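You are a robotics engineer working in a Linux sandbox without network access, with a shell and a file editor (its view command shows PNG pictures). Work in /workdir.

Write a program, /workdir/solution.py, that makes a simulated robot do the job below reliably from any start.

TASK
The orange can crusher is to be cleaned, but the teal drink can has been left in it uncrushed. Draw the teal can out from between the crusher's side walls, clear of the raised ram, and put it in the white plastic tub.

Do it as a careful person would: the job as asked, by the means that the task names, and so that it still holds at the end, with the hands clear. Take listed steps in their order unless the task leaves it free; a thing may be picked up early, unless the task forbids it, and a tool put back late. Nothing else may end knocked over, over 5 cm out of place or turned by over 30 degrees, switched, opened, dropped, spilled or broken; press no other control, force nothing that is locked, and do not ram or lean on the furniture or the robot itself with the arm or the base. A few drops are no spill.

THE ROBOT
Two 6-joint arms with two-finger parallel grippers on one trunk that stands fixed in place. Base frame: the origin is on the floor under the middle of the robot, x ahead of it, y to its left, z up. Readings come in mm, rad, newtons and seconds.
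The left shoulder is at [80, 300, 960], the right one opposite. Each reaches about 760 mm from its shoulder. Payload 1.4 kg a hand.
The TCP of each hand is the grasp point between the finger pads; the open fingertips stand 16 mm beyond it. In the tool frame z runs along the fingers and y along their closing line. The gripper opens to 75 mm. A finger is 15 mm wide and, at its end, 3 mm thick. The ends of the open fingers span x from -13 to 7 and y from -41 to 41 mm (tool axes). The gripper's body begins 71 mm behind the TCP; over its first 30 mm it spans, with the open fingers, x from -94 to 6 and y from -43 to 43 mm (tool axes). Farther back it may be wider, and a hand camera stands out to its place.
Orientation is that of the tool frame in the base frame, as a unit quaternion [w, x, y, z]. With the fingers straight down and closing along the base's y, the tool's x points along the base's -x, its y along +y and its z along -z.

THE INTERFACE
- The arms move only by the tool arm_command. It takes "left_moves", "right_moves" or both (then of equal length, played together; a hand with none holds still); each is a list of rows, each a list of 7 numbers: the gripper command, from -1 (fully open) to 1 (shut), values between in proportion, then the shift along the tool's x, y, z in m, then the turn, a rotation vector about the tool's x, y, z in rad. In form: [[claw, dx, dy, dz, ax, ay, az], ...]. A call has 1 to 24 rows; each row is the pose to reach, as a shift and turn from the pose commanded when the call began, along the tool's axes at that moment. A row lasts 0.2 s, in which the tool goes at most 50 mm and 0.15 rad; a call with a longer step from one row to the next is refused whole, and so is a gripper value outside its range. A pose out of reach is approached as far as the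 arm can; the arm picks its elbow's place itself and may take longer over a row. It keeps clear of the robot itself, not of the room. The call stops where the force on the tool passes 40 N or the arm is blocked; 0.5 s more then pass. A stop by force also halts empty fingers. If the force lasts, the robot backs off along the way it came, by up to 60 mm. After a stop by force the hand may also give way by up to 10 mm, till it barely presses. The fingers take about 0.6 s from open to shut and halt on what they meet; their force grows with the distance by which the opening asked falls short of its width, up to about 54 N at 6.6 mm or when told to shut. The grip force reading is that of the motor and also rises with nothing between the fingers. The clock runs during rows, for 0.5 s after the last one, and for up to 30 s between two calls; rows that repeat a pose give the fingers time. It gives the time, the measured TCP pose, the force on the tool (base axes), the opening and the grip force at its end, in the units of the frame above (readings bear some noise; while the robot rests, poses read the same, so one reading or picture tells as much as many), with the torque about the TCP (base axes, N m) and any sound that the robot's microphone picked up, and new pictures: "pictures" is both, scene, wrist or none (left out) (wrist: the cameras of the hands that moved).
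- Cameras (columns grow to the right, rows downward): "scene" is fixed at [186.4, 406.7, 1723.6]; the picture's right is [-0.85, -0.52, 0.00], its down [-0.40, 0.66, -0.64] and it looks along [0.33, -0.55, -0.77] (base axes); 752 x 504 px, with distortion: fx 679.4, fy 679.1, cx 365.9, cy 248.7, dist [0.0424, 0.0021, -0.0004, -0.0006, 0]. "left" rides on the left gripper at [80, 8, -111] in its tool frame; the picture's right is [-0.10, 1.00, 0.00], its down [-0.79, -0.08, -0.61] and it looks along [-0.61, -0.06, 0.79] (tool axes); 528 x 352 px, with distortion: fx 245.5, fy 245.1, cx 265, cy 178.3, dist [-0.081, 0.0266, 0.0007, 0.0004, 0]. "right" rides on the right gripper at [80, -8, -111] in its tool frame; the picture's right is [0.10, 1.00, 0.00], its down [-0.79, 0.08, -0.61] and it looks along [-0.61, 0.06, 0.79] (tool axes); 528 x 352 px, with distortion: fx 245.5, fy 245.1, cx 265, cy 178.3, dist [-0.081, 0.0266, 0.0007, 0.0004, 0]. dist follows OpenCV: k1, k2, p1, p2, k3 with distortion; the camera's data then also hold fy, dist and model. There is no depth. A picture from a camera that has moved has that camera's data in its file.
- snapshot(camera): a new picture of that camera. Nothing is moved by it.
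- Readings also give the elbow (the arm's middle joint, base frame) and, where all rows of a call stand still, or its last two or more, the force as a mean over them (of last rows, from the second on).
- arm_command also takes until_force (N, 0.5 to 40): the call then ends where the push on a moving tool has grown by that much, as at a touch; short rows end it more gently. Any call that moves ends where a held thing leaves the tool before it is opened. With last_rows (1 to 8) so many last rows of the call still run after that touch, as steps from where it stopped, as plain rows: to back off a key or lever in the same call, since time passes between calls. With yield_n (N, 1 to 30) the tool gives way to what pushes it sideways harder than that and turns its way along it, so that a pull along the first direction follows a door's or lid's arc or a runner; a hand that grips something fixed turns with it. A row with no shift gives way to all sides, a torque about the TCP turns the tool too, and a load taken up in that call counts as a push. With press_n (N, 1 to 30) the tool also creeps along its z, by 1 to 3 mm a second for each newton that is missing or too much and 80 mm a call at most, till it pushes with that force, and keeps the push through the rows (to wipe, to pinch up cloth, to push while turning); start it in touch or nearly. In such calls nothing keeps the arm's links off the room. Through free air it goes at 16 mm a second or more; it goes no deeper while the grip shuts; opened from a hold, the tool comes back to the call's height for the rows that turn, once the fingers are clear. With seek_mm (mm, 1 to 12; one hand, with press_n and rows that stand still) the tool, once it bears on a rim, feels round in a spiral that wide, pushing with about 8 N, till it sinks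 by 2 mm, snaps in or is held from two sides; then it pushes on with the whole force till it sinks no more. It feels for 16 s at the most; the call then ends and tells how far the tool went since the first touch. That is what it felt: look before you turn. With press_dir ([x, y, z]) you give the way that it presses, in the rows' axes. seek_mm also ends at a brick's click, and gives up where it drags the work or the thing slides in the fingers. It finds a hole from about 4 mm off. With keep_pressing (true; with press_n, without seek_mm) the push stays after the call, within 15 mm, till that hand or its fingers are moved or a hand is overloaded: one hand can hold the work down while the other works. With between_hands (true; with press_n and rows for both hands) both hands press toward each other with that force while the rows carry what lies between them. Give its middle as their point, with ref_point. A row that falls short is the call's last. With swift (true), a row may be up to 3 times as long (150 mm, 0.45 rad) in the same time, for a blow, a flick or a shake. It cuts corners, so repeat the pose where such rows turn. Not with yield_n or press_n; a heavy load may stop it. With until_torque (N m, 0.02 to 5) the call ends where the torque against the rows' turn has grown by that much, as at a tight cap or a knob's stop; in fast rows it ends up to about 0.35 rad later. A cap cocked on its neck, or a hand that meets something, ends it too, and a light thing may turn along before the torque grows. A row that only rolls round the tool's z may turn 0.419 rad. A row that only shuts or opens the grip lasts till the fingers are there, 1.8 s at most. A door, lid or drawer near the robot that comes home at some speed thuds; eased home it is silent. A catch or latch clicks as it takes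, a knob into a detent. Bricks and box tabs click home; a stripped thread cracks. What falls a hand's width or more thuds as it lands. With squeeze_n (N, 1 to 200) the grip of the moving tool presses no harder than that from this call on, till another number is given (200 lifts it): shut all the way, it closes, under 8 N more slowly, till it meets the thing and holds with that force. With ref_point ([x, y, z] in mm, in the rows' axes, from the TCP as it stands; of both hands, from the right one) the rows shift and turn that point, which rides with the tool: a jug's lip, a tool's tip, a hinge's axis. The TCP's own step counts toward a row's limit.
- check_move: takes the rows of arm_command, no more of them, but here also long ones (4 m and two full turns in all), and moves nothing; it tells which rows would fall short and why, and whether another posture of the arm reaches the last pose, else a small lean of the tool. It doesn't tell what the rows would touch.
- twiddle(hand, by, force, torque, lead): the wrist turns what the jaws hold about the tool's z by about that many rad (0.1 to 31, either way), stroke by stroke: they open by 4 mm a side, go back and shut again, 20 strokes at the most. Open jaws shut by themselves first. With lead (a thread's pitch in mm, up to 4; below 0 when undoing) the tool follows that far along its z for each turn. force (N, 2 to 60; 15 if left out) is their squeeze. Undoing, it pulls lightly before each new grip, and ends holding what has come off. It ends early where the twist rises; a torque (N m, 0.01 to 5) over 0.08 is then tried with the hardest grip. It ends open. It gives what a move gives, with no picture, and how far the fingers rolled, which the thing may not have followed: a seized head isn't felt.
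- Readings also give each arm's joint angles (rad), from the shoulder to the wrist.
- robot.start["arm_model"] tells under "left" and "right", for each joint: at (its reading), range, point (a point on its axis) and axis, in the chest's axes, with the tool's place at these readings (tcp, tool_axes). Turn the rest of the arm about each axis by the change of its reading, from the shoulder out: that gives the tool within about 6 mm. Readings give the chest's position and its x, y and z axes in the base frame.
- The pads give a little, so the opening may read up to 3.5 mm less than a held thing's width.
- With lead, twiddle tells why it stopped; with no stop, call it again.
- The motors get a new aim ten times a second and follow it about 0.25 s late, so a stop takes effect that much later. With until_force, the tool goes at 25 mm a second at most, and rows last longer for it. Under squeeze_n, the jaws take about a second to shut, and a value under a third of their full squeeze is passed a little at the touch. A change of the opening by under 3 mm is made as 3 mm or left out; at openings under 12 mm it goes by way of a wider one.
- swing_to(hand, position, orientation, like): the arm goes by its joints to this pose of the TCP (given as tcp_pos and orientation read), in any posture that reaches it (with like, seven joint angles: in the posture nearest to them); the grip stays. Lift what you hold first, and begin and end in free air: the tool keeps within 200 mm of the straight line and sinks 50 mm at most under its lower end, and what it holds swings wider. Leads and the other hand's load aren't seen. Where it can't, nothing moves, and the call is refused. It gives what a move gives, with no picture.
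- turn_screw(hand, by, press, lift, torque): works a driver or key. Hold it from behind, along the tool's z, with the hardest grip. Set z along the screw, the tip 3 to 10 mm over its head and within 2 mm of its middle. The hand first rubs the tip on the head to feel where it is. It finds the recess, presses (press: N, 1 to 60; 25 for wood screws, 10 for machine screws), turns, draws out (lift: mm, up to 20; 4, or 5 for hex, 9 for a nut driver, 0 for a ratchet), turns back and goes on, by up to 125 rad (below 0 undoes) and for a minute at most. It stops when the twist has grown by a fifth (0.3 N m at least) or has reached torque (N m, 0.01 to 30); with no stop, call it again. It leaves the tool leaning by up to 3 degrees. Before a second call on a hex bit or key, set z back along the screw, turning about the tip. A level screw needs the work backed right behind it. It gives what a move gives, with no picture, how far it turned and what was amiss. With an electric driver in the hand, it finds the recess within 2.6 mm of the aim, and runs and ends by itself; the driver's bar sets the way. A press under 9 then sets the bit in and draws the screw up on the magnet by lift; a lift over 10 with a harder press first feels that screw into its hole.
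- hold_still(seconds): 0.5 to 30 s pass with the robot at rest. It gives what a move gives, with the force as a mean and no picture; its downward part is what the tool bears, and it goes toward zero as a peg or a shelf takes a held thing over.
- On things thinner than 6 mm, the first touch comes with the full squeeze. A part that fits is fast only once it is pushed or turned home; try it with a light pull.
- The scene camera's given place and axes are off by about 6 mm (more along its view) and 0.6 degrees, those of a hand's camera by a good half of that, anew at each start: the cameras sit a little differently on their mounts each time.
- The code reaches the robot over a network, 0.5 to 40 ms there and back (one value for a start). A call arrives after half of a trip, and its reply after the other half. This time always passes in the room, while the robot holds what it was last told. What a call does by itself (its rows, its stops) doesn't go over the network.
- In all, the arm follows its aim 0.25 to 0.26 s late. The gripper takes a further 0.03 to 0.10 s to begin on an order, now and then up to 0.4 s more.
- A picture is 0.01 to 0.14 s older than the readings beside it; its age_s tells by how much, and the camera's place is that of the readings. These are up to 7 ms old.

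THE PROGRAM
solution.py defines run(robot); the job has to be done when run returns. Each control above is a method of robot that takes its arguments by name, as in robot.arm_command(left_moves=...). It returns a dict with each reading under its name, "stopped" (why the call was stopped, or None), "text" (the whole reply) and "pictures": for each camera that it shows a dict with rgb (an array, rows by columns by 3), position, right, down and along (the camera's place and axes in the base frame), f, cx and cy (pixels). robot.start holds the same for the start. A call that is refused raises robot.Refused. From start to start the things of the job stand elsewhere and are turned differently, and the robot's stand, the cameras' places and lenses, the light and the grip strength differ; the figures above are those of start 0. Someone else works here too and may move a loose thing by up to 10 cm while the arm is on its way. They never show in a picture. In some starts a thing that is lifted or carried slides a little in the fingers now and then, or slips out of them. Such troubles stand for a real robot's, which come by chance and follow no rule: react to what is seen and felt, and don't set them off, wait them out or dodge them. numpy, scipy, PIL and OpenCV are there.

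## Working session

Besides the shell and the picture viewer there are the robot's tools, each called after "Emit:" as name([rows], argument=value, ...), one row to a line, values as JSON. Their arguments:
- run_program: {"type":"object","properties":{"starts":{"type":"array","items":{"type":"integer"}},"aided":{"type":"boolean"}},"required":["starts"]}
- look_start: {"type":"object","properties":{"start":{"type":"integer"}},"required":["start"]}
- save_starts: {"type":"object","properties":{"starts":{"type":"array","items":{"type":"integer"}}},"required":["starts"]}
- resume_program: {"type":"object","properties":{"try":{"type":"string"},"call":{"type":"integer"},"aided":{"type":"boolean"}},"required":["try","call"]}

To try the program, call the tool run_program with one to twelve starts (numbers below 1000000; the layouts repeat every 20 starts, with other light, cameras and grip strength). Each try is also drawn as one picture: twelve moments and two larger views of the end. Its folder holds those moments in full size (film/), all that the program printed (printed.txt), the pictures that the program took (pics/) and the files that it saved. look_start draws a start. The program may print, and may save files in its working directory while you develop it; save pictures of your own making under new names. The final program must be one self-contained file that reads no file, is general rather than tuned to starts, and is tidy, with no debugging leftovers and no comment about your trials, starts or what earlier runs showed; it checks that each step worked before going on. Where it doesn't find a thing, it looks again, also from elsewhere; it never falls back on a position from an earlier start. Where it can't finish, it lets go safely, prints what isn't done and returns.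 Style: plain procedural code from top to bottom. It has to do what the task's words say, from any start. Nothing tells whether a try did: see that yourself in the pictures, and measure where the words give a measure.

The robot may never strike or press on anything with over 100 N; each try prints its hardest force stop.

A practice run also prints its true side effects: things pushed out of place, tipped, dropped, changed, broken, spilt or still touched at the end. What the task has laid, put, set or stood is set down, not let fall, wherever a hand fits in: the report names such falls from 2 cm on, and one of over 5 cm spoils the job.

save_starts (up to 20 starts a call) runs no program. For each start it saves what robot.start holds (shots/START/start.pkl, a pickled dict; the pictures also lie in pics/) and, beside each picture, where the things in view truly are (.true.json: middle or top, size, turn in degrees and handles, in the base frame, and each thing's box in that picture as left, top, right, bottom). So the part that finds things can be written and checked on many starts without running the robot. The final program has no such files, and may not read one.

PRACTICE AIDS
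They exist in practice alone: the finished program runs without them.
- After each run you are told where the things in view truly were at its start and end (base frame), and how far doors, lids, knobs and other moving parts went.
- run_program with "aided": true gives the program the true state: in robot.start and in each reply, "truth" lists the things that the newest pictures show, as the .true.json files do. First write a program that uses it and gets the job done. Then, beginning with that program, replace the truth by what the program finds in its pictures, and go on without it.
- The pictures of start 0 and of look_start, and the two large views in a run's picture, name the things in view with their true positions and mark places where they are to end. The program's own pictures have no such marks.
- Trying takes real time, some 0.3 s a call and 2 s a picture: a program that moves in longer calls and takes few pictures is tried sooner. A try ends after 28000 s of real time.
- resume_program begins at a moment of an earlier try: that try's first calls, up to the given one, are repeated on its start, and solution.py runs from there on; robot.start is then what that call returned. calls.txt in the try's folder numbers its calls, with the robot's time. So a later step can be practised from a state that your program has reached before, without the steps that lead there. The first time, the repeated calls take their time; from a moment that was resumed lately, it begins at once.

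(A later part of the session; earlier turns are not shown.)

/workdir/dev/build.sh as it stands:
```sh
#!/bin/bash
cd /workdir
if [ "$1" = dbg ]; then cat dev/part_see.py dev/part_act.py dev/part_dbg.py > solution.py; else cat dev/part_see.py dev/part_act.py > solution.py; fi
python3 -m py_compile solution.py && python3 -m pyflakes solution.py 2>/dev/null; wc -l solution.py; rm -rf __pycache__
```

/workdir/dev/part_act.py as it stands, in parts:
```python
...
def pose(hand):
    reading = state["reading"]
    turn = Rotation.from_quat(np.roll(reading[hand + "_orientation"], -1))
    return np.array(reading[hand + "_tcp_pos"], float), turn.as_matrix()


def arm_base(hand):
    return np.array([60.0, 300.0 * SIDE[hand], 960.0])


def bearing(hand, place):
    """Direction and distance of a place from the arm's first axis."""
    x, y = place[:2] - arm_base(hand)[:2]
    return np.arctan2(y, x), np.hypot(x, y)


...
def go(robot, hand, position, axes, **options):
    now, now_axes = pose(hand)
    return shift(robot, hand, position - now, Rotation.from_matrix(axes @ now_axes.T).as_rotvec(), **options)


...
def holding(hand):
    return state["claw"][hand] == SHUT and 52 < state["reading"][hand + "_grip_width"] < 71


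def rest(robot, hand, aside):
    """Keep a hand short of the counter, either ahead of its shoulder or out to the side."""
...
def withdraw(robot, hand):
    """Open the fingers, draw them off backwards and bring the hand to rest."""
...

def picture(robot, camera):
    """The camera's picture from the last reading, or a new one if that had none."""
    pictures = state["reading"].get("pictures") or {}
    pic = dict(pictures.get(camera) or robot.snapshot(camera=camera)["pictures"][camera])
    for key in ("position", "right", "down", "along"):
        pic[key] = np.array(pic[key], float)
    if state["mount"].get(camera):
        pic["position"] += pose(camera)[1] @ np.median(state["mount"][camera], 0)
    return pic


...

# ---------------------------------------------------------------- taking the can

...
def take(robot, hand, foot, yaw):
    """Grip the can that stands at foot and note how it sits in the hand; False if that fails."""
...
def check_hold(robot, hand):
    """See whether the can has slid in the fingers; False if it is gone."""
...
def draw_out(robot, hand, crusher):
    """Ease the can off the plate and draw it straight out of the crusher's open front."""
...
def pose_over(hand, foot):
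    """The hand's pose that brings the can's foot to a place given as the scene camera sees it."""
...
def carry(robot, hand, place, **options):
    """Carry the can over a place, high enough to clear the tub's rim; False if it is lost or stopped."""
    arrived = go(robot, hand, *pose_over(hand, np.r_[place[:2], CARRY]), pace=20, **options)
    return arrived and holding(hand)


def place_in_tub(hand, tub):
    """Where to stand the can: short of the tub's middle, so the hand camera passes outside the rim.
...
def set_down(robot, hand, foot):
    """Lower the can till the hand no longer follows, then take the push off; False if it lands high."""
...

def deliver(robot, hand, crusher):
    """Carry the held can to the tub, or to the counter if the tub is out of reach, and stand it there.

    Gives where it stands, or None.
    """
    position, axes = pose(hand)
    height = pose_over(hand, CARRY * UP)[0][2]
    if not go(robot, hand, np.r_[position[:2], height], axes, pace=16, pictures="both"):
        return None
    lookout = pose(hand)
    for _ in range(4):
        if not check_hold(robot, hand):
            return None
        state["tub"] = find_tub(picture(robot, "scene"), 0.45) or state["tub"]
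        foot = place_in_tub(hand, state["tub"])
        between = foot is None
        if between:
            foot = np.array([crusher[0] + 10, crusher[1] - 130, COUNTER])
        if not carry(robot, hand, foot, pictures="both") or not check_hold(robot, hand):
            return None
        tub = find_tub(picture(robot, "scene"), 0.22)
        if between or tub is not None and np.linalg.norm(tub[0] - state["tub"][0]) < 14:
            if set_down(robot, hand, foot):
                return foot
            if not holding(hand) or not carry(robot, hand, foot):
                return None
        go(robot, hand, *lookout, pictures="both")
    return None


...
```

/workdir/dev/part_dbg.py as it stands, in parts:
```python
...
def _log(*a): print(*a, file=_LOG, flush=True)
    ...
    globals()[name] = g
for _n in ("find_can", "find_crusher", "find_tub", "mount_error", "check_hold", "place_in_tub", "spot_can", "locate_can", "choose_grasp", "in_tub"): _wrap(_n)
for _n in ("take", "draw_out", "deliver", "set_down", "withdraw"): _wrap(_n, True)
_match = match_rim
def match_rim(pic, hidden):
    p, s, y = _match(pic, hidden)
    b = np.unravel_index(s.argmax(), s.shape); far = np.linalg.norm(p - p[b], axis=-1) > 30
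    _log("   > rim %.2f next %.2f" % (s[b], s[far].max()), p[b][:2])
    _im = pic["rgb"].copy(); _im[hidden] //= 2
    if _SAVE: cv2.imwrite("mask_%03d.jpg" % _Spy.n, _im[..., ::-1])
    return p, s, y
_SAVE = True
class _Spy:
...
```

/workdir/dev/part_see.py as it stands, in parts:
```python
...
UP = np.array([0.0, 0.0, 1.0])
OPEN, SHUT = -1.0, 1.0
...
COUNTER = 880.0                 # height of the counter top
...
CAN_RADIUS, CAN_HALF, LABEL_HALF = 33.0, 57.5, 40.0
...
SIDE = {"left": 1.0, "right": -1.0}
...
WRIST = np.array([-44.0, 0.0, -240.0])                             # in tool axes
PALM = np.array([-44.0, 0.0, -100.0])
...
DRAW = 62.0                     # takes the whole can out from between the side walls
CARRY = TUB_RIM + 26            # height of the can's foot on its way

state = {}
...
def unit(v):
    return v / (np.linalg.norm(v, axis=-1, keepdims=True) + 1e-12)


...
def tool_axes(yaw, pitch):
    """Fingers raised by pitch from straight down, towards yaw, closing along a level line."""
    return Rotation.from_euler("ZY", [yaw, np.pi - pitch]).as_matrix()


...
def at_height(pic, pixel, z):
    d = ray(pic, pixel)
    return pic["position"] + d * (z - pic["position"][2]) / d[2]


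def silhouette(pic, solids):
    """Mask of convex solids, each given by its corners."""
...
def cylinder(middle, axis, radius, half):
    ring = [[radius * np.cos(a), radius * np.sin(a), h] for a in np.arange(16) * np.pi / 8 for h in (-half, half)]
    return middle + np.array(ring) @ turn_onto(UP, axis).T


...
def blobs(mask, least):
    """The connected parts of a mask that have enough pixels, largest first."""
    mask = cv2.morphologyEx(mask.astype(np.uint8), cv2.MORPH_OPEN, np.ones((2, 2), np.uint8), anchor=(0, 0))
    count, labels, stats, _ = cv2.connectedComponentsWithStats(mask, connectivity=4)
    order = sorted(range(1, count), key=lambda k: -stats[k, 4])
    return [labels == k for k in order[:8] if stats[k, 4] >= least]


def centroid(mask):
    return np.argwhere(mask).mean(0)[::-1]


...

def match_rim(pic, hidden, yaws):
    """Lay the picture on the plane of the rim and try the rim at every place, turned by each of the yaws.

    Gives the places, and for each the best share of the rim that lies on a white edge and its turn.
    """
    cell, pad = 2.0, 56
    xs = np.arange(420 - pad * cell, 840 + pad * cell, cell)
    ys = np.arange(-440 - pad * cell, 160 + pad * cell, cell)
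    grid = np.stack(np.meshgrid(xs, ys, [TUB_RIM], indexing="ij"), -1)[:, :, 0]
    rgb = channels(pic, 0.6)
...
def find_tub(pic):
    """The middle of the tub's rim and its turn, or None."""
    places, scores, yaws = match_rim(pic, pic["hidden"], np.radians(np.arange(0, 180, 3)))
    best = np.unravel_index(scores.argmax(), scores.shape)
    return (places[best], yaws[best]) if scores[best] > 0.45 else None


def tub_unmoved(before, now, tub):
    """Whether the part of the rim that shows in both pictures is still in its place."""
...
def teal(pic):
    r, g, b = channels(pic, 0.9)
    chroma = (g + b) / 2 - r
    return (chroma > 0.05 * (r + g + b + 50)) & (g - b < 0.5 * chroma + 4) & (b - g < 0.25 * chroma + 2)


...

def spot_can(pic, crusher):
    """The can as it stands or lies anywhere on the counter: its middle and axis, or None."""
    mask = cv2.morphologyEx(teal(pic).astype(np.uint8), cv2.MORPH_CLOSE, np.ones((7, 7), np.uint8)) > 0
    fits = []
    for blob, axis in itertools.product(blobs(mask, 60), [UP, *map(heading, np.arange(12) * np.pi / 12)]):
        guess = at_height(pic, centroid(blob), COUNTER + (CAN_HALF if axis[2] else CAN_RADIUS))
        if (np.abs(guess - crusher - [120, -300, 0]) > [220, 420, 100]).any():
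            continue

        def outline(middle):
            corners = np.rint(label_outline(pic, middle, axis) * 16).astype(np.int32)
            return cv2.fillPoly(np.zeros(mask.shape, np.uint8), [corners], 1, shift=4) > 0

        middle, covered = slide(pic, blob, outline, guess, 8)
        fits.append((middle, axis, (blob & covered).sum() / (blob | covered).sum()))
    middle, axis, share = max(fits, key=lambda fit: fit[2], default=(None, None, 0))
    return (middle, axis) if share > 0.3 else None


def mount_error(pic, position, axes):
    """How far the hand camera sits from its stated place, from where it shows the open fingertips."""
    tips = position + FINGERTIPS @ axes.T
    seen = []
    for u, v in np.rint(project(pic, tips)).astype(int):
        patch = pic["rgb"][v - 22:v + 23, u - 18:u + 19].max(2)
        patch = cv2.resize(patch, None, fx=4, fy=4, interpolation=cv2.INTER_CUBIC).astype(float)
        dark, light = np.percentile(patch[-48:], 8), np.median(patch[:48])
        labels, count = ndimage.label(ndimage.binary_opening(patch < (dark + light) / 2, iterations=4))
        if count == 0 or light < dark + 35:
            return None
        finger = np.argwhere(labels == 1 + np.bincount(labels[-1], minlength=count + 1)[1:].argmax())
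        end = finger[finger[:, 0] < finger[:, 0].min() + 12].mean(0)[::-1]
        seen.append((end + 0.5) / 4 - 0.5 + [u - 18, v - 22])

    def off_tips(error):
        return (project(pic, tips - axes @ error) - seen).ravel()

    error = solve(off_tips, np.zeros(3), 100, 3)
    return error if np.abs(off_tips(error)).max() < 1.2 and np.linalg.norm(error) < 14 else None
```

View /workdir/dev/a.png

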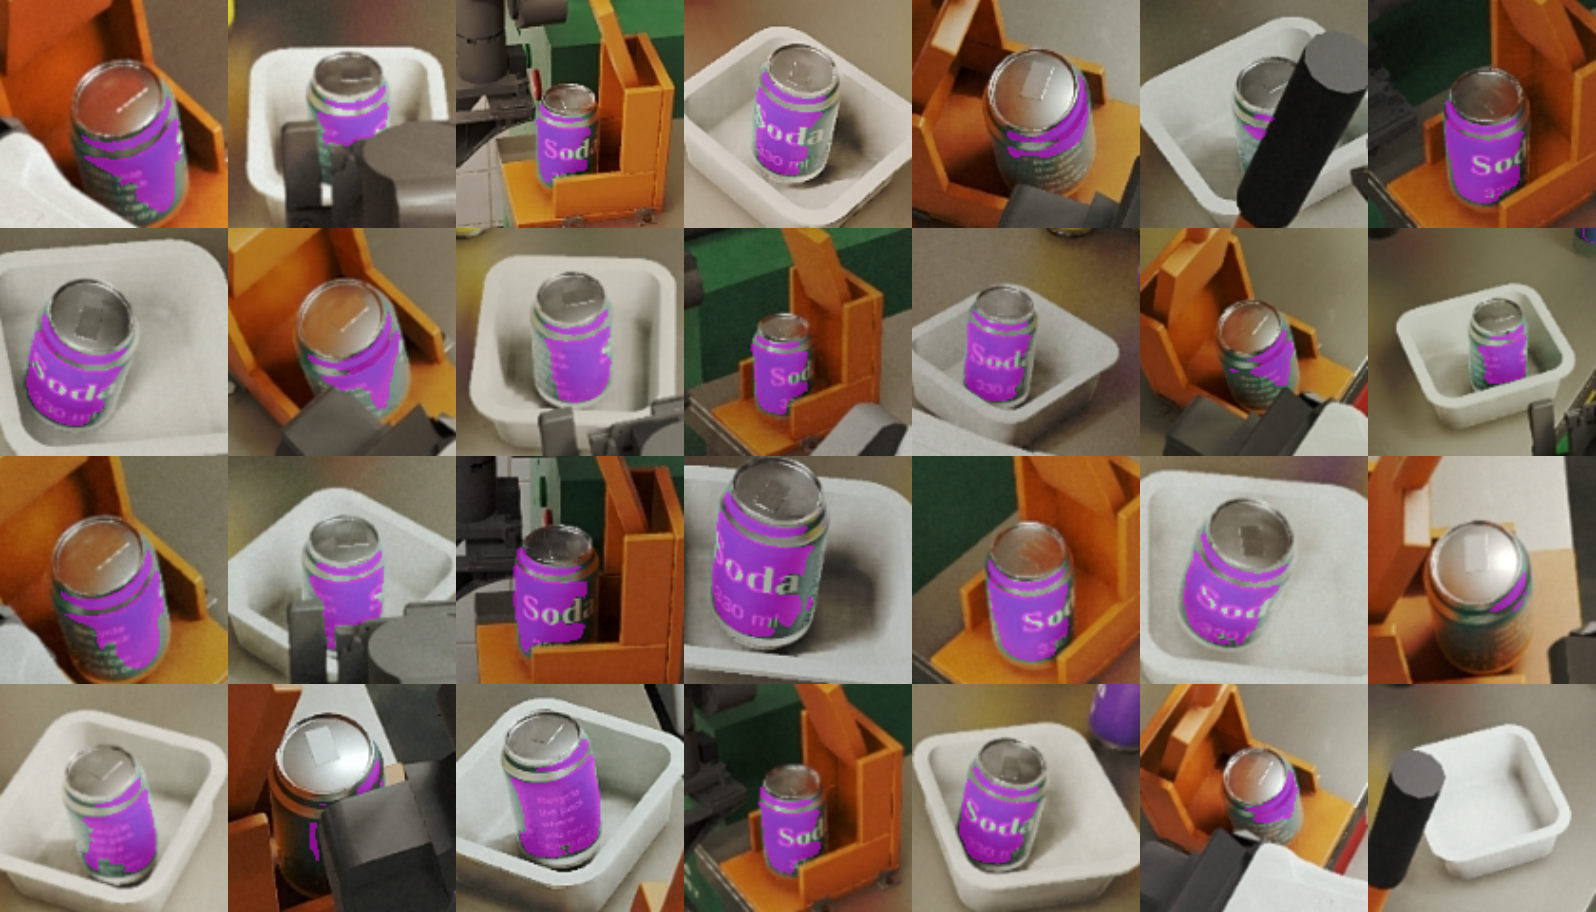

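```bash
cd /workdir; python3 - <<'EOF'
p='/workdir/dev/part_see.py'; s=open(p).read()
a=s.index('def spot_can('); b=s.index('def mount_error(')
s=s[:a]+'''def spot_can(pic, crusher):
    """Roughly where the can is on the counter, standing or lying; None if it doesn't show."""
    for blob in blobs(ndimage.binary_closing(teal(pic), iterations=3), 40):
        place = at_height(pic, centroid(blob), COUNTER + 55)
        area = blob.sum() * ((place - pic["position"]) @ pic["along"] / pic["f"]) ** 2
        if 700 < area < 9000 and (np.abs(place - crusher - [110, -260, 0]) < [210, 380, 100]).all():
            return place
    return None


'''+s[b:]
open(p,'w').write(s)

p='/workdir/dev/part_act.py'; s=open(p).read()
a=s.index('def picture('); b=s.index('# ---------------------------------------------------------------- taking the can')
s=s[:a]+'''def arm_solids():
    solids = []
    for hand in SIDE:
        position, axes = pose(hand)
        joints = [arm_base(hand), np.array(state["reading"][hand + "_elbow"]),
                  position + axes @ WRIST, position + axes @ PALM]
        for a, b in zip(joints, joints[1:]):
            solids.append(cylinder((a + b) / 2, unit(b - a), 45, np.linalg.norm(b - a) / 2 + 30))
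        if holding(hand):
            held = state["held"]
            solids.append(cylinder(position + axes @ held["middle"], axes @ held["axis"], CAN_RADIUS + 10, CAN_HALF + 5))
    return solids


def picture(robot, camera):
    """The camera's picture from the last reading, or a new one if that had none."""
    pictures = state["reading"].get("pictures") or {}
    pic = dict(pictures.get(camera) or robot.snapshot(camera=camera)["pictures"][camera])
    if state["mount"].get(camera):
        pic["position"] = pic["position"] + pose(camera)[1] @ np.median(state["mount"][camera], 0)
    pic["hidden"] = silhouette(pic, arm_solids() if camera == "scene" else [])
    return pic


def look_for(robot, finder):
    """Try the scene camera, again with the arms elsewhere, then the hand cameras from above.

    Gives what was found, or None, and the last picture.
    """
    pic = picture(robot, "scene")
    found = finder(pic)
    if found is None:
        rest(robot, "left", True)
        pic = picture(robot, "scene")
        found = finder(pic)
        rest(robot, "left", False)
    for hand, y in (("right", -170), ("left", 150), ("left", -20), ("right", -350)):
        if found is None:
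            go(robot, hand, np.array([340, y, 1130]), tool_axes(0, 0.35), pictures="wrist")
            pic = picture(robot, hand)
            found = finder(pic)
            rest(robot, hand, hand == "right")
    return found, pic


'''+s[b:]
a=s.index('def deliver(')
s=s[:a]+'''def deliver(robot, hand):
    """Carry the held can to the tub and stand it there; gives where it stands, or None.

    Where the tub is out of this hand's reach, the can is stood on the counter beside the crusher.
    """
    position, axes = pose(hand)
    height = pose_over(hand, CARRY * UP)[0][2]
    go(robot, hand, np.r_[position[:2], height], axes, pace=16)
    halfway = np.r_[(state["crusher"] + HALFWAY)[:2], COUNTER]
    for attempt in range(4):
        if not holding(hand):
            return None
        carry(robot, hand, halfway, pictures="both")
        if not check_hold(robot, hand):
            return None
        before = picture(robot, "scene")
        last, state["tub"] = state["tub"], find_tub(before) or state["tub"]
        settled = attempt > 0 and np.linalg.norm(last[0] - state["tub"][0]) < 10
        foot = place_in_tub(hand, state["tub"])
        if foot is None or attempt == 3:
            break
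        if not carry(robot, hand, foot, pictures="both") or not check_hold(robot, hand):
            continue
        if tub_unmoved(before, picture(robot, "scene"), state["tub"]) or settled:
            if set_down(robot, hand, foot):
                return foot
            if holding(hand):
                carry(robot, hand, foot)
    return halfway if set_down(robot, hand, halfway) else None


# ---------------------------------------------------------------- the job

def run(robot):
    state.update(reading=robot.start, claw={hand: OPEN for hand in SIDE}, mount={hand: [] for hand in SIDE})
    rest(robot, "right", True)
    rest(robot, "left", False)
    crusher = state["crusher"] = look_for(robot, find_crusher)[0]
    state["tub"] = look_for(robot, find_tub)[0]
    foot = None
    if take(robot, "left", crusher, 0.0) and draw_out(robot, "left", crusher):
        foot = deliver(robot, "left")
    withdraw(robot, "left")
    if foot is not None and foot[2] == COUNTER:
        held = take(robot, "right", foot, bearing("right", foot)[0])
        foot = deliver(robot, "right") if held else None
        withdraw(robot, "right")
    can, pic = look_for(robot, lambda pic: spot_can(pic, crusher))
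    tub = find_tub(pic) or state["tub"]
    if foot is None or can is None or np.linalg.norm((can - tub[0])[:2]) > 70:
        print("Not done", foot, can)
        look_for(robot, lambda pic: None)
'''
open(p,'w').write(s)
p='/workdir/dev/part_see.py'; s=open(p).read()
s=s.replace('''CARRY = TUB''','''HALFWAY = np.array([10.0, -130.0, 0.0])    # from the crusher: free counter that both hands reach
CARRY = TUB''')
open(p,'w').write(s)
p='/workdir/dev/part_dbg.py'; s=open(p).read()
s=s.replace('''def match_rim(pic, hidden):
    p, s, y = _match(pic, hidden)''','''def match_rim(pic, hidden, yaws):
    p, s, y = _match(pic, hidden, yaws)''').replace('''_log("   > rim %.2f next %.2f" % (s[b], s[far].max()), p[b][:2])''','''_log("   > rim %.2f next %.2f" % (s[b], s[far].max()), p[b][:2], "local %.2f" % s[np.linalg.norm(p - state["tub"][0], axis=-1) < 5].max() if state.get("tub") else "")''').replace('"in_tub")','"in_tub", "tub_unmoved")').replace('_SAVE = True','_SAVE = False')
open(p,'w').write(s)
EOF
dev/build.sh dbg
```

```text
720 solution.py
```

Emit:
run_program(starts=[21,22,23,24,25,26,28,29,30,31,32,33], aided=true)

```text
start 21: the program ran to its end; ended at 44 s after 30 calls; force stops 0; side effects: none; picture: runs/006_start21/film.png
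truly, at the start (base frame, mm): empty drink can middle [515.0, 180.0, 947.0], turned 0.0 degrees; food tub middle [606.0, -163.0, 912.0], turned 135.0 degrees; empty tonic bottle middle [550.0, -451.0, 970.0], turned 118.0 degrees; bottle crusher stop button middle [536.0, 500.0, 820.0], slid to -0.0 (shut 0.0, open 4.0); bottle crusher crush button middle [536.0, 580.0, 820.0], slid to -0.0 (shut 0.0, open 4.0); can crusher lever middle [524.0, 180.0, 1168.0], turned to -0.0 degrees (shut 0.0, open 95.0); bottle crusher lid middle [671.0, 620.0, 940.0], turned to -0.0 degrees (shut 0.0, open 95.0); empty ale bottle middle [828.0, -346.0, 992.0], turned -28.0 degrees
truly, at the end (base frame, mm): empty drink can middle [587.0, -144.0, 941.0], turned -41.0 degrees; food tub middle [606.0, -163.0, 912.0], turned 135.0 degrees; empty tonic bottle middle [550.0, -451.0, 970.0], turned 118.0 degrees; can crusher lever middle [524.0, 180.0, 1168.0], turned to -0.0 degrees (shut 0.0, open 95.0)
truly, parts that move: bottle crusher stop button slides from 0 (shut) to 4 (open) mm: -0 at the start, -0 to -0 on the way, -0 at the end; bottle crusher crush button slides from 0 (shut) to 4 (open) mm: -0 at the start, -0 to -0 on the way, -0 at the end; can crusher lever turns from 0 (shut) to 95 (open) degrees: -0 at the start, -0 to -0 on the way, -0 at the end; bottle crusher lid turns from 0 (shut) to 95 (open) degrees: -0 at the start, -0 to -0 on the way, -0 at the end

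start 22: the program ran to its end; ended at 41 s after 30 calls; force stops 0; side effects: none; picture: runs/006_start22/film.png
truly, at the start (base frame, mm): empty drink can middle [515.0, 230.0, 947.0], turned 0.0 degrees; food tub middle [564.0, -95.0, 912.0], turned -175.0 degrees; empty tonic bottle middle [550.0, -401.0, 970.0], turned 118.0 degrees; bottle crusher stop button middle [536.0, 550.0, 820.0], slid to -0.0 (shut 0.0, open 4.0); can crusher lever middle [524.0, 230.0, 1168.0], turned to -0.0 degrees (shut 0.0, open 95.0); bottle crusher crush button middle [536.0, 630.0, 820.0], slid to -0.0 (shut 0.0, open 4.0); empty ale bottle middle [828.0, -296.0, 992.0], turned -28.0 degrees; empty cider bottle middle [832.0, -381.0, 992.0], turned 83.0 degrees
truly, at the end (base frame, mm): empty drink can middle [552.0, -82.0, 941.0], turned -41.0 degrees; food tub middle [564.0, -95.0, 912.0], turned -175.0 degrees; empty tonic bottle middle [550.0, -401.0, 970.0], turned 118.0 degrees; can crusher lever middle [524.0, 230.0, 1168.0], turned to -0.0 degrees (shut 0.0, open 95.0); bottle crusher stop button middle [536.0, 550.0, 820.0], slid to -0.0 (shut 0.0, open 4.0); bottle crusher crush button middle [536.0, 630.0, 820.0], slid to -0.0 (shut 0.0, open 4.0)
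truly, parts that move: bottle crusher stop button slides from 0 (shut) to 4 (open) mm: -0 at the start, -0 to -0 on the way, -0 at the end; can crusher lever turns from 0 (shut) to 95 (open) degrees: -0 at the start, -0 to -0 on the way, -0 at the end; bottle crusher crush button slides from 0 (shut) to 4 (open) mm: -0 at the start, -0 to -0 on the way, -0 at the end

start 23: the program ran to its end; ended at 111 s after 68 calls; force stops 0; side effects: none; picture: runs/006_start23/film.png
truly, at the start (base frame, mm): empty drink can middle [565.0, 180.0, 947.0], turned 0.0 degrees; food tub middle [607.0, -167.0, 912.0], turned 50.0 degrees; empty tonic bottle middle [600.0, -451.0, 970.0], turned 118.0 degrees; bottle crusher stop button middle [586.0, 500.0, 820.0], slid to -0.0 (shut 0.0, open 4.0); bottle crusher crush button middle [586.0, 580.0, 820.0], slid to -0.0 (shut 0.0, open 4.0); can crusher lever middle [574.0, 180.0, 1168.0], turned to -0.0 degrees (shut 0.0, open 95.0)
truly, at the end (base frame, mm): empty drink can middle [590.0, -157.0, 937.0], turned -45.0 degrees; food tub middle [707.0, -193.0, 912.0], turned 52.0 degrees; empty tonic bottle middle [600.0, -451.0, 970.0], turned 118.0 degrees; can crusher lever middle [574.0, 180.0, 1168.0], turned to -0.0 degrees (shut 0.0, open 95.0); bottle crusher stop button middle [586.0, 500.0, 820.0], slid to -0.0 (shut 0.0, open 4.0)
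truly, parts that move: bottle crusher stop button slides from 0 (shut) to 4 (open) mm: -0 at the start, -0 to -0 on the way, -0 at the end; bottle crusher crush button slides from 0 (shut) to 4 (open) mm: -0 at the start, -0 to -0 on the way, -0 at the end; can crusher lever turns from 0 (shut) to 95 (open) degrees: -0 at the start, -0 to -0 on the way, -0 at the end
Not done [ 583.1 -148.1  884. ] [ 568.8 -132.6  935. ]

start 24: the program ran to its end; ended at 43 s after 30 calls; force stops 0; side effects: none; picture: runs/006_start24/film.png
truly, at the start (base frame, mm): empty drink can middle [515.0, 180.0, 947.0], turned 0.0 degrees; food tub middle [600.0, -167.0, 912.0], turned 93.0 degrees; empty tonic bottle middle [550.0, -451.0, 970.0], turned 118.0 degrees; bottle crusher stop button middle [536.0, 500.0, 820.0], slid to -0.0 (shut 0.0, open 4.0); bottle crusher crush button middle [536.0, 580.0, 820.0], slid to -0.0 (shut 0.0, open 4.0); can crusher lever middle [524.0, 180.0, 1168.0], turned to -0.0 degrees (shut 0.0, open 95.0); bottle crusher lid middle [671.0, 620.0, 940.0], turned to -0.0 degrees (shut 0.0, open 95.0); empty ale bottle middle [828.0, -346.0, 992.0], turned -28.0 degrees
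truly, at the end (base frame, mm): empty drink can middle [587.0, -158.0, 941.0], turned -41.0 degrees; food tub middle [600.0, -167.0, 912.0], turned 93.0 degrees; empty tonic bottle middle [550.0, -451.0, 970.0], turned 118.0 degrees; can crusher lever middle [524.0, 180.0, 1168.0], turned to -0.0 degrees (shut 0.0, open 95.0); bottle crusher stop button middle [536.0, 500.0, 820.0], slid to -0.0 (shut 0.0, open 4.0); bottle crusher crush button middle [536.0, 580.0, 820.0], slid to -0.0 (shut 0.0, open 4.0)
truly, parts that move: bottle crusher stop button slides from 0 (shut) to 4 (open) mm: -0 at the start, -0 to -0 on the way, -0 at the end; bottle crusher crush button slides from 0 (shut) to 4 (open) mm: -0 at the start, -0 to -0 on the way, -0 at the end; can crusher lever turns from 0 (shut) to 95 (open) degrees: -0 at the start, -0 to -0 on the way, -0 at the end; bottle crusher lid turns from 0 (shut) to 95 (open) degrees: -0 at the start, -0 to -0 on the way, -0 at the end

start 25: the program ran to its end; ended at 43 s after 30 calls; force stops 0; side effects: none; picture: runs/006_start25/film.png
truly, at the start (base frame, mm): empty drink can middle [515.0, 180.0, 947.0], turned 0.0 degrees; food tub middle [631.0, -138.0, 912.0], turned -13.0 degrees; empty tonic bottle middle [550.0, -451.0, 970.0], turned 118.0 degrees; bottle crusher stop button middle [536.0, 500.0, 820.0], slid to -0.0 (shut 0.0, open 4.0); bottle crusher crush button middle [536.0, 580.0, 820.0], slid to -0.0 (shut 0.0, open 4.0); can crusher lever middle [524.0, 180.0, 1168.0], turned to -0.0 degrees (shut 0.0, open 95.0); bottle crusher lid middle [671.0, 620.0, 940.0], turned to -0.0 degrees (shut 0.0, open 95.0); empty ale bottle middle [828.0, -346.0, 992.0],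 turned -28.0 degrees
truly, at the end (base frame, mm): empty drink can middle [607.0, -119.0, 941.0], turned -33.0 degrees; food tub middle [631.0, -138.0, 912.0], turned -13.0 degrees; empty tonic bottle middle [550.0, -451.0, 970.0], turned 118.0 degrees; can crusher lever middle [524.0, 180.0, 1168.0], turned to -0.0 degrees (shut 0.0, open 95.0); bottle crusher stop button middle [536.0, 500.0, 820.0], slid to -0.0 (shut 0.0, open 4.0); bottle crusher crush button middle [536.0, 580.0, 820.0], slid to -0.0 (shut 0.0, open 4.0)
truly, parts that move: bottle crusher stop button slides from 0 (shut) to 4 (open) mm: -0 at the start, -0 to -0 on the way, -0 at the end; bottle crusher crush button slides from 0 (shut) to 4 (open) mm: -0 at the start, -0 to -0 on the way, -0 at the end; can crusher lever turns from 0 (shut) to 95 (open) degrees: -0 at the start, -0 to -0 on the way, -0 at the end; bottle crusher lid turns from 0 (shut) to 95 (open) degrees: -0 at the start, -0 to -0 on the way, -0 at the end

start 26: the program ran to its end; ended at 82 s after 59 calls; force stops 0; side effects: none; picture: runs/006_start26/film.png
truly, at the start (base frame, mm): empty drink can middle [515.0, 130.0, 947.0], turned 0.0 degrees; food tub middle [570.0, -214.0, 912.0], turned 124.0 degrees; bottle crusher stop button middle [536.0, 450.0, 820.0], slid to -0.0 (shut 0.0, open 4.0); empty tonic bottle middle [550.0, -501.0, 970.0], turned 118.0 degrees; bottle crusher crush button middle [536.0, 530.0, 820.0], slid to -0.0 (shut 0.0, open 4.0); can crusher lever middle [524.0, 130.0, 1168.0], turned to -0.0 degrees (shut 0.0, open 95.0); bottle crusher lid middle [671.0, 570.0, 940.0], turned to -0.0 degrees (shut 0.0, open 95.0); empty drink can middle [839.0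, -252.0, 937.0], turned 8.0 degrees; empty ale bottle middle [828.0, -396.0, 992.0], turned -28.0 degrees
truly, at the end (base frame, mm): empty drink can middle [541.0, -232.0, 941.0], turned -55.0 degrees; food tub middle [566.0, -215.0, 912.0], turned 123.0 degrees; empty tonic bottle middle [550.0, -501.0, 970.0], turned 118.0 degrees; bottle crusher stop button middle [536.0, 450.0, 820.0], slid to -0.0 (shut 0.0, open 4.0); can crusher lever middle [524.0, 130.0, 1168.0], turned to -0.0 degrees (shut 0.0, open 95.0); bottle crusher lid middle [671.0, 570.0, 940.0], turned to -0.0 degrees (shut 0.0, open 95.0)
truly, parts that move: bottle crusher stop button slides from 0 (shut) to 4 (open) mm: -0 at the start, -0 to -0 on the way, -0 at the end; bottle crusher crush button slides from 0 (shut) to 4 (open) mm: -0 at the start, -0 to -0 on the way, -0 at the end; can crusher lever turns from 0 (shut) to 95 (open) degrees: -0 at the start, -0 to -0 on the way, -0 at the end; bottle crusher lid turns from 0 (shut) to 95 (open) degrees: -0 at the start, -0 to -0 on the way, -0 at the end

start 28: the program ran to its end; ended at 43 s after 30 calls; force stops 0; side effects: none; picture: runs/006_start28/film.png
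truly, at the start (base frame, mm): empty drink can middle [565.0, 230.0, 947.0], turned 0.0 degrees; food tub middle [633.0, -114.0, 912.0], turned 180.0 degrees; empty tonic bottle middle [600.0, -401.0, 970.0], turned 118.0 degrees; bottle crusher stop button middle [586.0, 550.0, 820.0], slid to -0.0 (shut 0.0, open 4.0); can crusher lever middle [574.0, 230.0, 1168.0], turned to -0.0 degrees (shut 0.0, open 95.0); bottle crusher crush button middle [586.0, 630.0, 820.0], slid to -0.0 (shut 0.0, open 4.0)
truly, at the end (base frame, mm): empty drink can middle [617.0, -101.0, 941.0], turned -36.0 degrees; food tub middle [633.0, -114.0, 912.0], turned 180.0 degrees; can crusher lever middle [574.0, 230.0, 1168.0], turned to -0.0 degrees (shut 0.0, open 95.0); empty tonic bottle middle [600.0, -401.0, 970.0], turned 118.0 degrees; bottle crusher stop button middle [586.0, 550.0, 820.0], slid to -0.0 (shut 0.0, open 4.0); bottle crusher crush button middle [586.0, 630.0, 820.0], slid to -0.0 (shut 0.0, open 4.0)
truly, parts that move: bottle crusher stop button slides from 0 (shut) to 4 (open) mm: -0 at the start, -0 to -0 on the way, -0 at the end; can crusher lever turns from 0 (shut) to 95 (open) degrees: -0 at the start, -0 to -0 on the way, -0 at the end; bottle crusher crush button slides from 0 (shut) to 4 (open) mm: -0 at the start, -0 to -0 on the way, -0 at the end

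start 29: the program ran to its end; ended at 43 s after 30 calls; force stops 0; side effects: none; picture: runs/006_start29/film.png
truly, at the start (base frame, mm): empty drink can middle [515.0, 180.0, 947.0], turned 0.0 degrees; food tub middle [559.0, -142.0, 912.0], turned -134.0 degrees; empty tonic bottle middle [550.0, -451.0, 970.0], turned 118.0 degrees; bottle crusher stop button middle [536.0, 500.0, 820.0], slid to -0.0 (shut 0.0, open 4.0); bottle crusher crush button middle [536.0, 580.0, 820.0], slid to -0.0 (shut 0.0, open 4.0); can crusher lever middle [524.0, 180.0, 1168.0], turned to -0.0 degrees (shut 0.0, open 95.0); bottle crusher lid middle [671.0, 620.0, 940.0], turned to -0.0 degrees (shut 0.0, open 95.0)
truly, at the end (base frame, mm): empty drink can middle [567.0, -137.0, 941.0], turned -41.0 degrees; food tub middle [559.0, -142.0, 912.0], turned -134.0 degrees; empty tonic bottle middle [550.0, -451.0, 970.0], turned 118.0 degrees; can crusher lever middle [524.0, 180.0, 1168.0], turned to -0.0 degrees (shut 0.0, open 95.0); bottle crusher stop button middle [536.0, 500.0, 820.0], slid to -0.0 (shut 0.0, open 4.0)
truly, parts that move: bottle crusher stop button slides from 0 (shut) to 4 (open) mm: -0 at the start, -0 to -0 on the way, -0 at the end; bottle crusher crush button slides from 0 (shut) to 4 (open) mm: -0 at the start, -0 to -0 on the way, -0 at the end; can crusher lever turns from 0 (shut) to 95 (open) degrees: -0 at the start, -0 to -0 on the way, -0 at the end; bottle crusher lid turns from 0 (shut) to 95 (open) degrees: -0 at the start, -0 to -0 on the way, -0 at the end

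start 30: the program ran to its end; ended at 42 s after 29 calls; force stops 0; side effects: none; picture: runs/006_start30/film.png
truly, at the start (base frame, mm): empty drink can middle [515.0, 180.0, 947.0], turned 0.0 degrees; food tub middle [573.0, -151.0, 912.0], turned -58.0 degrees; empty tonic bottle middle [550.0, -451.0, 970.0], turned 118.0 degrees; bottle crusher stop button middle [536.0, 500.0, 820.0], slid to -0.0 (shut 0.0, open 4.0); bottle crusher crush button middle [536.0, 580.0, 820.0], slid to -0.0 (shut 0.0, open 4.0); can crusher lever middle [524.0, 180.0, 1168.0], turned to -0.0 degrees (shut 0.0, open 95.0); bottle crusher lid middle [671.0, 620.0, 940.0], turned to -0.0 degrees (shut 0.0, open 95.0)
truly, at the end (base frame, mm): empty drink can middle [572.0, -138.0, 941.0], turned -41.0 degrees; food tub middle [573.0, -151.0, 912.0], turned -58.0 degrees; empty tonic bottle middle [550.0, -451.0, 970.0], turned 118.0 degrees; can crusher lever middle [524.0, 180.0, 1168.0], turned to -0.0 degrees (shut 0.0, open 95.0); bottle crusher stop button middle [536.0, 500.0, 820.0], slid to -0.0 (shut 0.0, open 4.0); bottle crusher crush button middle [536.0, 580.0, 820.0], slid to -0.0 (shut 0.0, open 4.0)
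truly, parts that move: bottle crusher stop button slides from 0 (shut) to 4 (open) mm: -0 at the start, -0 to -0 on the way, -0 at the end; bottle crusher crush button slides from 0 (shut) to 4 (open) mm: -0 at the start, -0 to -0 on the way, -0 at the end; can crusher lever turns from 0 (shut) to 95 (open) degrees: -0 at the start, -0 to -0 on the way, -0 at the end; bottle crusher lid turns from 0 (shut) to 95 (open) degrees: -0 at the start, -0 to -0 on the way, -0 at the end

start 31: the program ran to its end; ended at 81 s after 56 calls; force stops 0; side effects: none; picture: runs/006_start31/film.png
truly, at the start (base frame, mm): empty drink can middle [565.0, 180.0, 947.0], turned 0.0 degrees; food tub middle [675.0, -133.0, 912.0], turned -129.0 degrees; empty tonic bottle middle [600.0, -451.0, 970.0], turned 118.0 degrees; bottle crusher stop button middle [586.0, 500.0, 820.0], slid to -0.0 (shut 0.0, open 4.0); bottle crusher crush button middle [586.0, 580.0, 820.0], slid to -0.0 (shut 0.0, open 4.0); can crusher lever middle [574.0, 180.0, 1168.0], turned to -0.0 degrees (shut 0.0, open 95.0)
truly, at the end (base frame, mm): empty drink can middle [663.0, -145.0, 941.0], turned -51.0 degrees; food tub middle [675.0, -133.0, 912.0], turned -129.0 degrees; empty tonic bottle middle [600.0, -451.0, 970.0], turned 118.0 degrees; can crusher lever middle [574.0, 180.0, 1168.0], turned to -0.0 degrees (shut 0.0, open 95.0)
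truly, parts that move: bottle crusher stop button slides from 0 (shut) to 4 (open) mm: -0 at the start, -0 to -0 on the way, -0 at the end; bottle crusher crush button slides from 0 (shut) to 4 (open) mm: -0 at the start, -0 to -0 on the way, -0 at the end; can crusher lever turns from 0 (shut) to 95 (open) degrees: -0 at the start, -0 to -0 on the way, -0 at the end

start 32: the program ran to its end; ended at 43 s after 30 calls; force stops 0; side effects: none; picture: runs/006_start32/film.png
truly, at the start (base frame, mm): empty drink can middle [515.0, 180.0, 947.0], turned 0.0 degrees; food tub middle [546.0, -130.0, 912.0], turned 148.0 degrees; empty tonic bottle middle [550.0, -451.0, 970.0], turned 118.0 degrees; bottle crusher stop button middle [536.0, 500.0, 820.0], slid to -0.0 (shut 0.0, open 4.0); bottle crusher crush button middle [536.0, 580.0, 820.0], slid to -0.0 (shut 0.0, open 4.0); can crusher lever middle [524.0, 180.0, 1168.0], turned to -0.0 degrees (shut 0.0, open 95.0); bottle crusher lid middle [671.0, 620.0, 940.0], turned to -0.0 degrees (shut 0.0, open 95.0); empty ale bottle middle [828.0, -346.0, 992.0], turned -28.0 degrees
truly, at the end (base frame, mm): empty drink can middle [540.0, -128.0, 941.0], turned -45.0 degrees; food tub middle [546.0, -130.0, 912.0], turned 148.0 degrees; empty tonic bottle middle [550.0, -451.0, 970.0], turned 118.0 degrees; can crusher lever middle [524.0, 180.0, 1168.0], turned to -0.0 degrees (shut 0.0, open 95.0)
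truly, parts that move: bottle crusher stop button slides from 0 (shut) to 4 (open) mm: -0 at the start, -0 to -0 on the way, -0 at the end; bottle crusher crush button slides from 0 (shut) to 4 (open) mm: -0 at the start, -0 to -0 on the way, -0 at the end; can crusher lever turns from 0 (shut) to 95 (open) degrees: -0 at the start, -0 to -0 on the way, -0 at the end; bottle crusher lid turns from 0 (shut) to 95 (open) degrees: -0 at the start, -0 to -0 on the way, -0 at the end

start 33: the program ran to its end; ended at 42 s after 29 calls; force stops 0; side effects: none; picture: runs/006_start33/film.png
truly, at the start (base frame, mm): empty drink can middle [515.0, 230.0, 947.0], turned 0.0 degrees; food tub middle [623.0, -84.0, 912.0], turned -49.0 degrees; empty tonic bottle middle [550.0, -401.0, 970.0], turned 118.0 degrees; bottle crusher stop button middle [536.0, 550.0, 820.0], slid to -0.0 (shut 0.0, open 4.0); can crusher lever middle [524.0, 230.0, 1168.0], turned to -0.0 degrees (shut 0.0, open 95.0); bottle crusher crush button middle [536.0, 630.0, 820.0], slid to -0.0 (shut 0.0, open 4.0); empty ale bottle middle [828.0, -296.0, 992.0], turned -28.0 degrees; empty cider bottle middle [832.0, -381.0, 992.0], turned 83.0 degrees
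truly, at the end (base frame, mm): empty drink can middle [620.0, -85.0, 941.0], turned -36.0 degrees; food tub middle [623.0, -84.0, 912.0], turned -49.0 degrees; empty tonic bottle middle [550.0, -401.0, 970.0], turned 118.0 degrees; can crusher lever middle [524.0, 230.0, 1168.0], turned to -0.0 degrees (shut 0.0, open 95.0)
truly, parts that move: bottle crusher stop button slides from 0 (shut) to 4 (open) mm: -0 at the start, -0 to -0 on the way, -0 at the end; can crusher lever turns from 0 (shut) to 95 (open) degrees: -0 at the start, -0 to -0 on the way, -0 at the end; bottle crusher crush button slides from 0 (shut) to 4 (open) mm: -0 at the start, -0 to -0 on the way, -0 at the end
```

```bash
cd /workdir; cut -c1-200 runs/006_start23/log.txt | sed -n '22,75p' | grep -v "find_can\|mount_err"; echo; grep -v "find_can\|mount_err" runs/006_start26/log.txt | cut -c1-200 | grep -v "^[0-9]* .*w 7[45]" | sed -n '5,90p'
```

```text
10  l t13.7 by [21.9  0.6  0.5] at [576.6 184.  959. ] miss [ 0.3 -0.5  1.6] F [-4. -1.  3.] w 74.9/0 T:can [565.0, 180.0, 947.0] 0 T:tub [607.0, -167.0, 912.0] 0
11  l t15.7 by [0. 0. 0.] at [577.8 184.2 959.8] miss [1.2 0.2 0.8] F [-2. -0.  2.] w 64.0/13
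   > take True {middle:[26.5  0.   5.5] axis:[-0.97 -0.   -0.26] error:[ 19.3  -4.6 -14.6]}
## draw_out left [555.3 190.1 890. ]
12  l t16.9 by [ 0.  0. 18.] at [575.3 184.8 964.6] miss [ -2.5   0.6 -13.2] F [-0. -0. -5.] w 64.0/14
13  l t19.3 by [-62.   0.   0.] at [516.5 185.5 969.4] miss [3.2 0.7 4.8] F [ 4. -0. -0.] w 63.7/16
   > draw_out True 
## deliver left
14  l t20.9 by [-0.  -0.  73.1] at [ 515.   186.7 1036.9] miss [-1.5  1.2 -5.6] F [-1.  0. -4.] w 63.7/16
15  l t23.0 by [  72.2 -133.4    5.6] at [ 586.8   56.1 1054.5] miss [-0.4  2.8 12. ] F [-4.  1. -1.] w 63.7/16 T:can [572.0, 54.0, 1043.0] 1 T:tub [607.0, -167.0, 912.0] 0
   > check_hold True {middle:[24.8  0.   6.6] axis:[-0.96 -0.   -0.28] error:[ 19.3  -4.6 -14.6]}
   > rim 0.61 next 0.45 [ 598. -144.] local 0.61
   > find_tub ([ 598. -144.  945.] 0.89) 
   > place_in_tub None 
## set_down left [565.3  60.1 880. ]
16  l t24.6 by [ -1.   -2.1 -22. ] at [ 584.8   52.1 1039.8] miss [-1.  -1.9  7.3] F [1. 1. 2.] w 63.7/16
17  l t25.9 by [  1.    1.9 -22. ] at [ 586.9   53.5 1016.3] miss [ 1.1 -0.5 -1.5] F [-5.  2.  1.] w 63.7/16
18  l t27.3 by [ -1.1   0.5 -22. ] at [586.2  53.5 994.8] miss [ 0.4 -0.5  0.5] F [ 1. -1.  1.] w 63.7/16
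19  l t28.6 by [ -0.4   0.5 -22. ] at [585.7  53.7 973. ] miss [-0.1 -0.3  0.2] F [-0. -1.  2.] w 63.7/16
20  l t29.5 by [ 0.1  0.3 -9.3] at [585.7  53.6 963.4] miss [-0.1 -0.4 -0.3] F [ 0. -1.  2.] w 63.7/16
21  l t30.5 by [ 0.1  0.4 -8. ] at [585.   53.9 955.1] miss [-0.8 -0.1 -0.3] F [-0. -0.  1.] w 63.7/16
22  l t31.4 by [ 0.8  0.1 -8. ] at [586.2  53.6 950.1] miss [ 0.4 -0.4  3. ] F [ 0. -1.  2.] w 63.7/16
23  l t32.4 by [-0.4  0.4 -8. ] at [588.7  52.6 949.9] miss [ 2.9 -1.4  7.8] F [ 0. -0.  6.] w 63.7/16
24  l t33.3 by [-2.9  1.4 -8. ] at [588.3  52.8 949.9] miss [ 2.5 -1.2  8. ] F [-0. -0.  3.] w 63.7/15
25  l t34.4 by [ 0.  -0.  18.8] at [587.1  53.8 950. ] miss [ -1.2   1.  -18.7] F [-1. -1. -2.] w 63.7/16
   > set_down True 
   > deliver [565.3  60.1 880. ] 
## withdraw left
26  l t35.6 by [0. 0. 0.] at [584.2  54.7 943.6] miss [-2.9  0.9 -6.4] F [-0.  0. -1.] w 74.5/0
27  l t37.3 by [-52.1  23.7  42.9] at [534.2  78.8 986.8] miss [2.1 0.4 0.3] F [ 5. -2. -0.] w 74.5/0
28  l t38.9 by [-111.7   52.1   53.2] at [ 424.1  131.4 1044.3] miss [1.6 0.5 4.3] F [ 5. -1.  1.] w 74.5/0
29  l t41.4 by [-94.1 168.6 -84.3] at [327.  302.4 959.9] miss [-3.   2.4 -0.1] F [ 0. -2. -0.] w 74.5/0
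   > withdraw None 
## take right [565.3  60.1 880. ] 0.62
30  r t46.1 by [171.1 454.8  34.1] at [440.8 -29.1 961.8] miss [-2.4 -2.1 -1.7] F [-2. -3.  1.] w 74.9/0 T:can [575.0, 50.0, 937.0] 0 T:tub [699.0, -190.0, 912.0] 0
31  r t47.3 by [52.3 25.4  6.7] at [489.9   1.6 970. ] miss [-3.2  5.3  1.5] F [-6. -3.  1.] w 74.9/0 T:can [575.0, 50.0, 937.0] 0 T:tub [699.0, -190.0, 912.0] 0
32  r t48.5 by [25.6 11.5  3.9] at [515.3  13.2 978.4] miss [-0.2  0.1  4.5] F [-4. -3.  1.] w 74.9/0 T:can [575.0, 50.0, 937.0] 0 T:tub [699.0, -190.0, 912.0] 0
33  r t49.7 by [22.9 14.5 -3.3] at [537.7  27.4 975.4] miss [-0.5 -0.3  0.3] F [-5. -3.  1.] w 74.9/0 T:can [575.0, 50.0, 937.0] 0 T:tub [699.0, -190.0, 912.0] 0
34  r t50.8 by [16.6 11.8  0.2] at [555.   39.  975.9] miss [ 0.7 -0.2  0.3] F [-4. -4.  0.] w 74.9/0 T:can [575.0, 50.0, 937.0] 0 T:tub [699.0, -190.0, 912.0] 0
35  r t52.0 by [16.4 13.5  0.3] at [573.8  50.1 976.7] miss [ 2.4 -2.4  0.5] F [-2. -2. -1.] w 74.9/0 T:can [575.0, 50.0, 937.0] 0 T:tub [699.0, -190.0, 912.0] 0
36  r t54.4 by [0. 0. 0.] at [573.7  51.  976.1] miss [-0.1  0.9 -0.6] F [-3. -2. -0.] w 63.7/14
   > take True {middle:[25.7  0.   5.7] axis:[-0.97  0.   -0.25] error:[ 8.1 -7.8 12.3]}
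## deliver right

   > find_tub ([ 568. -232.  945.] 2.15) 
## take left [516.9 118.1 890. ] 0.00
11  l t15.4 by [0. 0. 0.] at [515.8 129.  984. ] miss [ 0.6  0.5 -1.2] F [-3.  1.  1.] w 63.9/13
   > take True {middle:[26.  -0.   6.1] axis:[-0.97 -0.01 -0.26] error:[-1.1 10.   9.8]}
## draw_out left [516.9 118.1 890. ]
12  l t16.5 by [-0. -0. 18.] at [515.4 129.5 992. ] miss [ -0.4   0.5 -10. ] F [ 0. -0. -4.] w 63.9/13
13  l t18.2 by [-62.   0.   0.] at [457.8 128.2 998.9] miss [ 4.4 -1.3  6.9] F [ 4. -2. -0.] w 63.9/13
   > draw_out True 
## deliver left
14  l t19.7 by [-0.  0. 67.] at [ 456.4  130.5 1057.7] miss [-1.4  2.3 -8.2] F [-1.  1. -3.] w 63.9/13
15  l t21.8 by [  69.8 -131.8    8.2] at [ 522.3   -2.6 1078.5] miss [-3.9 -1.3 12.6] F [-8.  6. -2.] w 63.9/13 T:can [522.0, -2.0, 1039.0] 1 T:tub [570.0, -214.0, 912.0] 0
   > check_hold True {middle:[25.2  0.   7.1] axis:[-0.96 -0.01 -0.29] error:[-1.1 10.   9.8]}
   > rim 0.39 next 0.28 [ 568. -232.] local 0.39
   > find_tub None 
   > place_in_tub None 
## set_down left [526.9 -11.9 880. ]
16  l t23.4 by [  3.    1.8 -22. ] at [ 527.1   -1.7 1061.3] miss [ 1.8 -0.9  4.8] F [1. 0. 2.] w 63.9/13
17  l t24.8 by [ -1.8   0.9 -22. ] at [ 525.1   -0.4 1039. ] miss [-0.2  0.4 -0.3] F [ 1. -0.  2.] w 63.9/13
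18  l t26.1 by [  0.2  -0.4 -22. ] at [ 525.8   -0.9 1017.6] miss [ 0.5 -0.1  0.6] F [ 0. -0.  3.] w 63.9/13
19  l t27.4 by [ -0.5   0.1 -22. ] at [525.4  -0.6 995.1] miss [ 0.1  0.2 -0.5] F [-1. -1.  1.] w 63.9/13
20  l t28.3 by [-0.1 -0.2 -8. ] at [525.4  -0.9 987.6] miss [ 0.1 -0.1  0.5] F [-0. -0.  3.] w 63.9/13
21  l t29.2 by [-0.1  0.1 -8. ] at [525.6  -0.5 979.4] miss [ 0.3  0.3 -0.2] F [-0. -0.  2.] w 63.9/13
22  l t30.1 by [-0.3 -0.3 -8. ] at [527.   -1.4 976.8] miss [ 1.7 -0.6  5.4] F [-0. -0.  3.] w 63.9/13
23  l t31.1 by [-1.7  0.6 -8. ] at [527.2  -1.8 976.6] miss [ 1.9 -1.   7.8] F [-1. -1.  2.] w 63.9/13
24  l t32.0 by [-1.9  1.  -8. ] at [527.1  -1.7 976.5] miss [ 1.8 -0.9  7.9] F [ 3. -2.  3.] w 63.9/13
25  l t33.1 by [ 0.   0.  21.1] at [525.7  -1.5 977.5] miss [ -1.4   0.2 -20.1] F [ 0.  0. -2.] w 63.9/13
   > set_down True 
   > deliver [526.9 -11.9 880. ] 
## withdraw left
   > withdraw None 
## take right [526.9 -11.9 880. ] 0.55
41  r t57.4 by [0. 0. 0.] at [594.4 -56.5 958.5] miss [-0.6  0.8 -0.4] F [-3. -3. -0.] w 63.9/12
   > take True {middle:[25.3  0.   6.7] axis:[-0.97  0.02 -0.26] error:[ 0.   0.  -5.1]}
## deliver right
42  r t59.1 by [-0.   0.  91.4] at [ 596.2  -55.6 1033.4] miss [  1.8   0.9 -16.5] F [-1. -1. -2.] w 63.9/12
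43  r t60.7 by [-69.2  43.6  16.5] at [ 528.6  -10.6 1056.1] miss [1.6 1.4 6.2] F [6. 2. 0.] w 63.9/12 T:can [521.0, -10.0, 1034.0] 1 T:tub [570.0, -214.0, 912.0] 0
   > check_hold True {middle:[24.7  0.   8.7] axis:[-0.96  0.01 -0.27] error:[ 0.   0.  -5.1]}
   > rim 0.27 next 0.25 [ 560. -254.] local 0.22
   > find_tub None 
   > place_in_tub [ 556.5 -233.5  884. ] 
44  r t63.8 by [  25.9 -223.4   -6.5] at [ 553.1 -231.6 1049.5] miss [-1.4  2.4 -0.1] F [ 3.  2. -0.] w 63.9/12 T:can [545.0, -229.0, 1029.0] 1 T:tub [570.0, -214.0, 912.0] 0
   > check_hold True {middle:[25.1 -0.  11.4] axis:[-0.97  0.02 -0.23] error:[ 0.   0.  -5.1]}
   > rim 0.17 next 0.16 [ 832. -278.] local 0.10
   > rim 0.23 next 0.17 [462. -34.] local 0.12
   > tub_unmoved True 
## set_down right [ 556.5 -233.5  884. ]
45  r t65.4 by [ -1.   -2.7 -22. ] at [ 550.9 -236.1 1035.3] miss [-1.2 -1.8  7.8] F [2. 1. 3.] w 63.9/12
46  r t66.7 by [  1.2   1.8 -22. ] at [ 552.1 -234.9 1012.9] miss [ 0.  -0.6 -0.4] F [-0.  0.  3.] w 63.9/11
47  r t68.0 by [ -0.    0.6 -22. ] at [ 551.9 -233.9  991.4] miss [-0.2  0.4  0.5] F [ 0. -0.  3.] w 63.9/11
48  r t69.2 by [  0.2  -0.4 -13.2] at [ 552.2 -234.4  978.3] miss [ 0.1 -0.1  0.1] F [2. 1. 1.] w 63.9/12
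49  r t70.1 by [-0.1  0.1 -8. ] at [ 552.2 -235.1  971.1] miss [ 0.1 -0.8  0.8] F [ 0. -0.  4.] w 63.9/11
50  r t71.0 by [-0.1  0.8 -8. ] at [ 552.6 -234.1  963.5] miss [0.5 0.2 0.4] F [0. 1. 3.] w 63.9/12
51  r t71.9 by [-0.5 -0.2 -8. ] at [ 554.8 -233.4  960.9] miss [2.7 0.9 5.4] F [0. 0. 3.] w 63.9/11
52  r t72.8 by [-2.7 -0.9 -8. ] at [ 554.9 -235.   960.6] miss [ 2.8 -0.7  7.7] F [1. 1. 5.] w 63.9/12
53  r t73.7 by [-2.8  0.7 -8. ] at [ 554.4 -233.5  960.3] miss [2.3 0.8 7.7] F [ 2. -0.  3.] w 63.9/11
54  r t74.8 by [ 0.   0.  21.5] at [ 551.  -233.7  961. ] miss [ -3.4  -0.2 -20.8] F [ 1.  0. -2.] w 63.9/11
   > set_down True 
   > deliver [ 556.5 -233.5  884. ] 
## withdraw right
   > withdraw None 
59 snapshot T:can [541.0, -232.0, 941.0] 0 T:tub [566.0, -215.0, 912.0] 0
   > spot_can [ 537.8 -246.1  935. ] 
   > rim 0.82 next 0.41 [ 566. -234.] local 0.82
   > find_tub ([ 566. -234.  945.] 2.20) 
```

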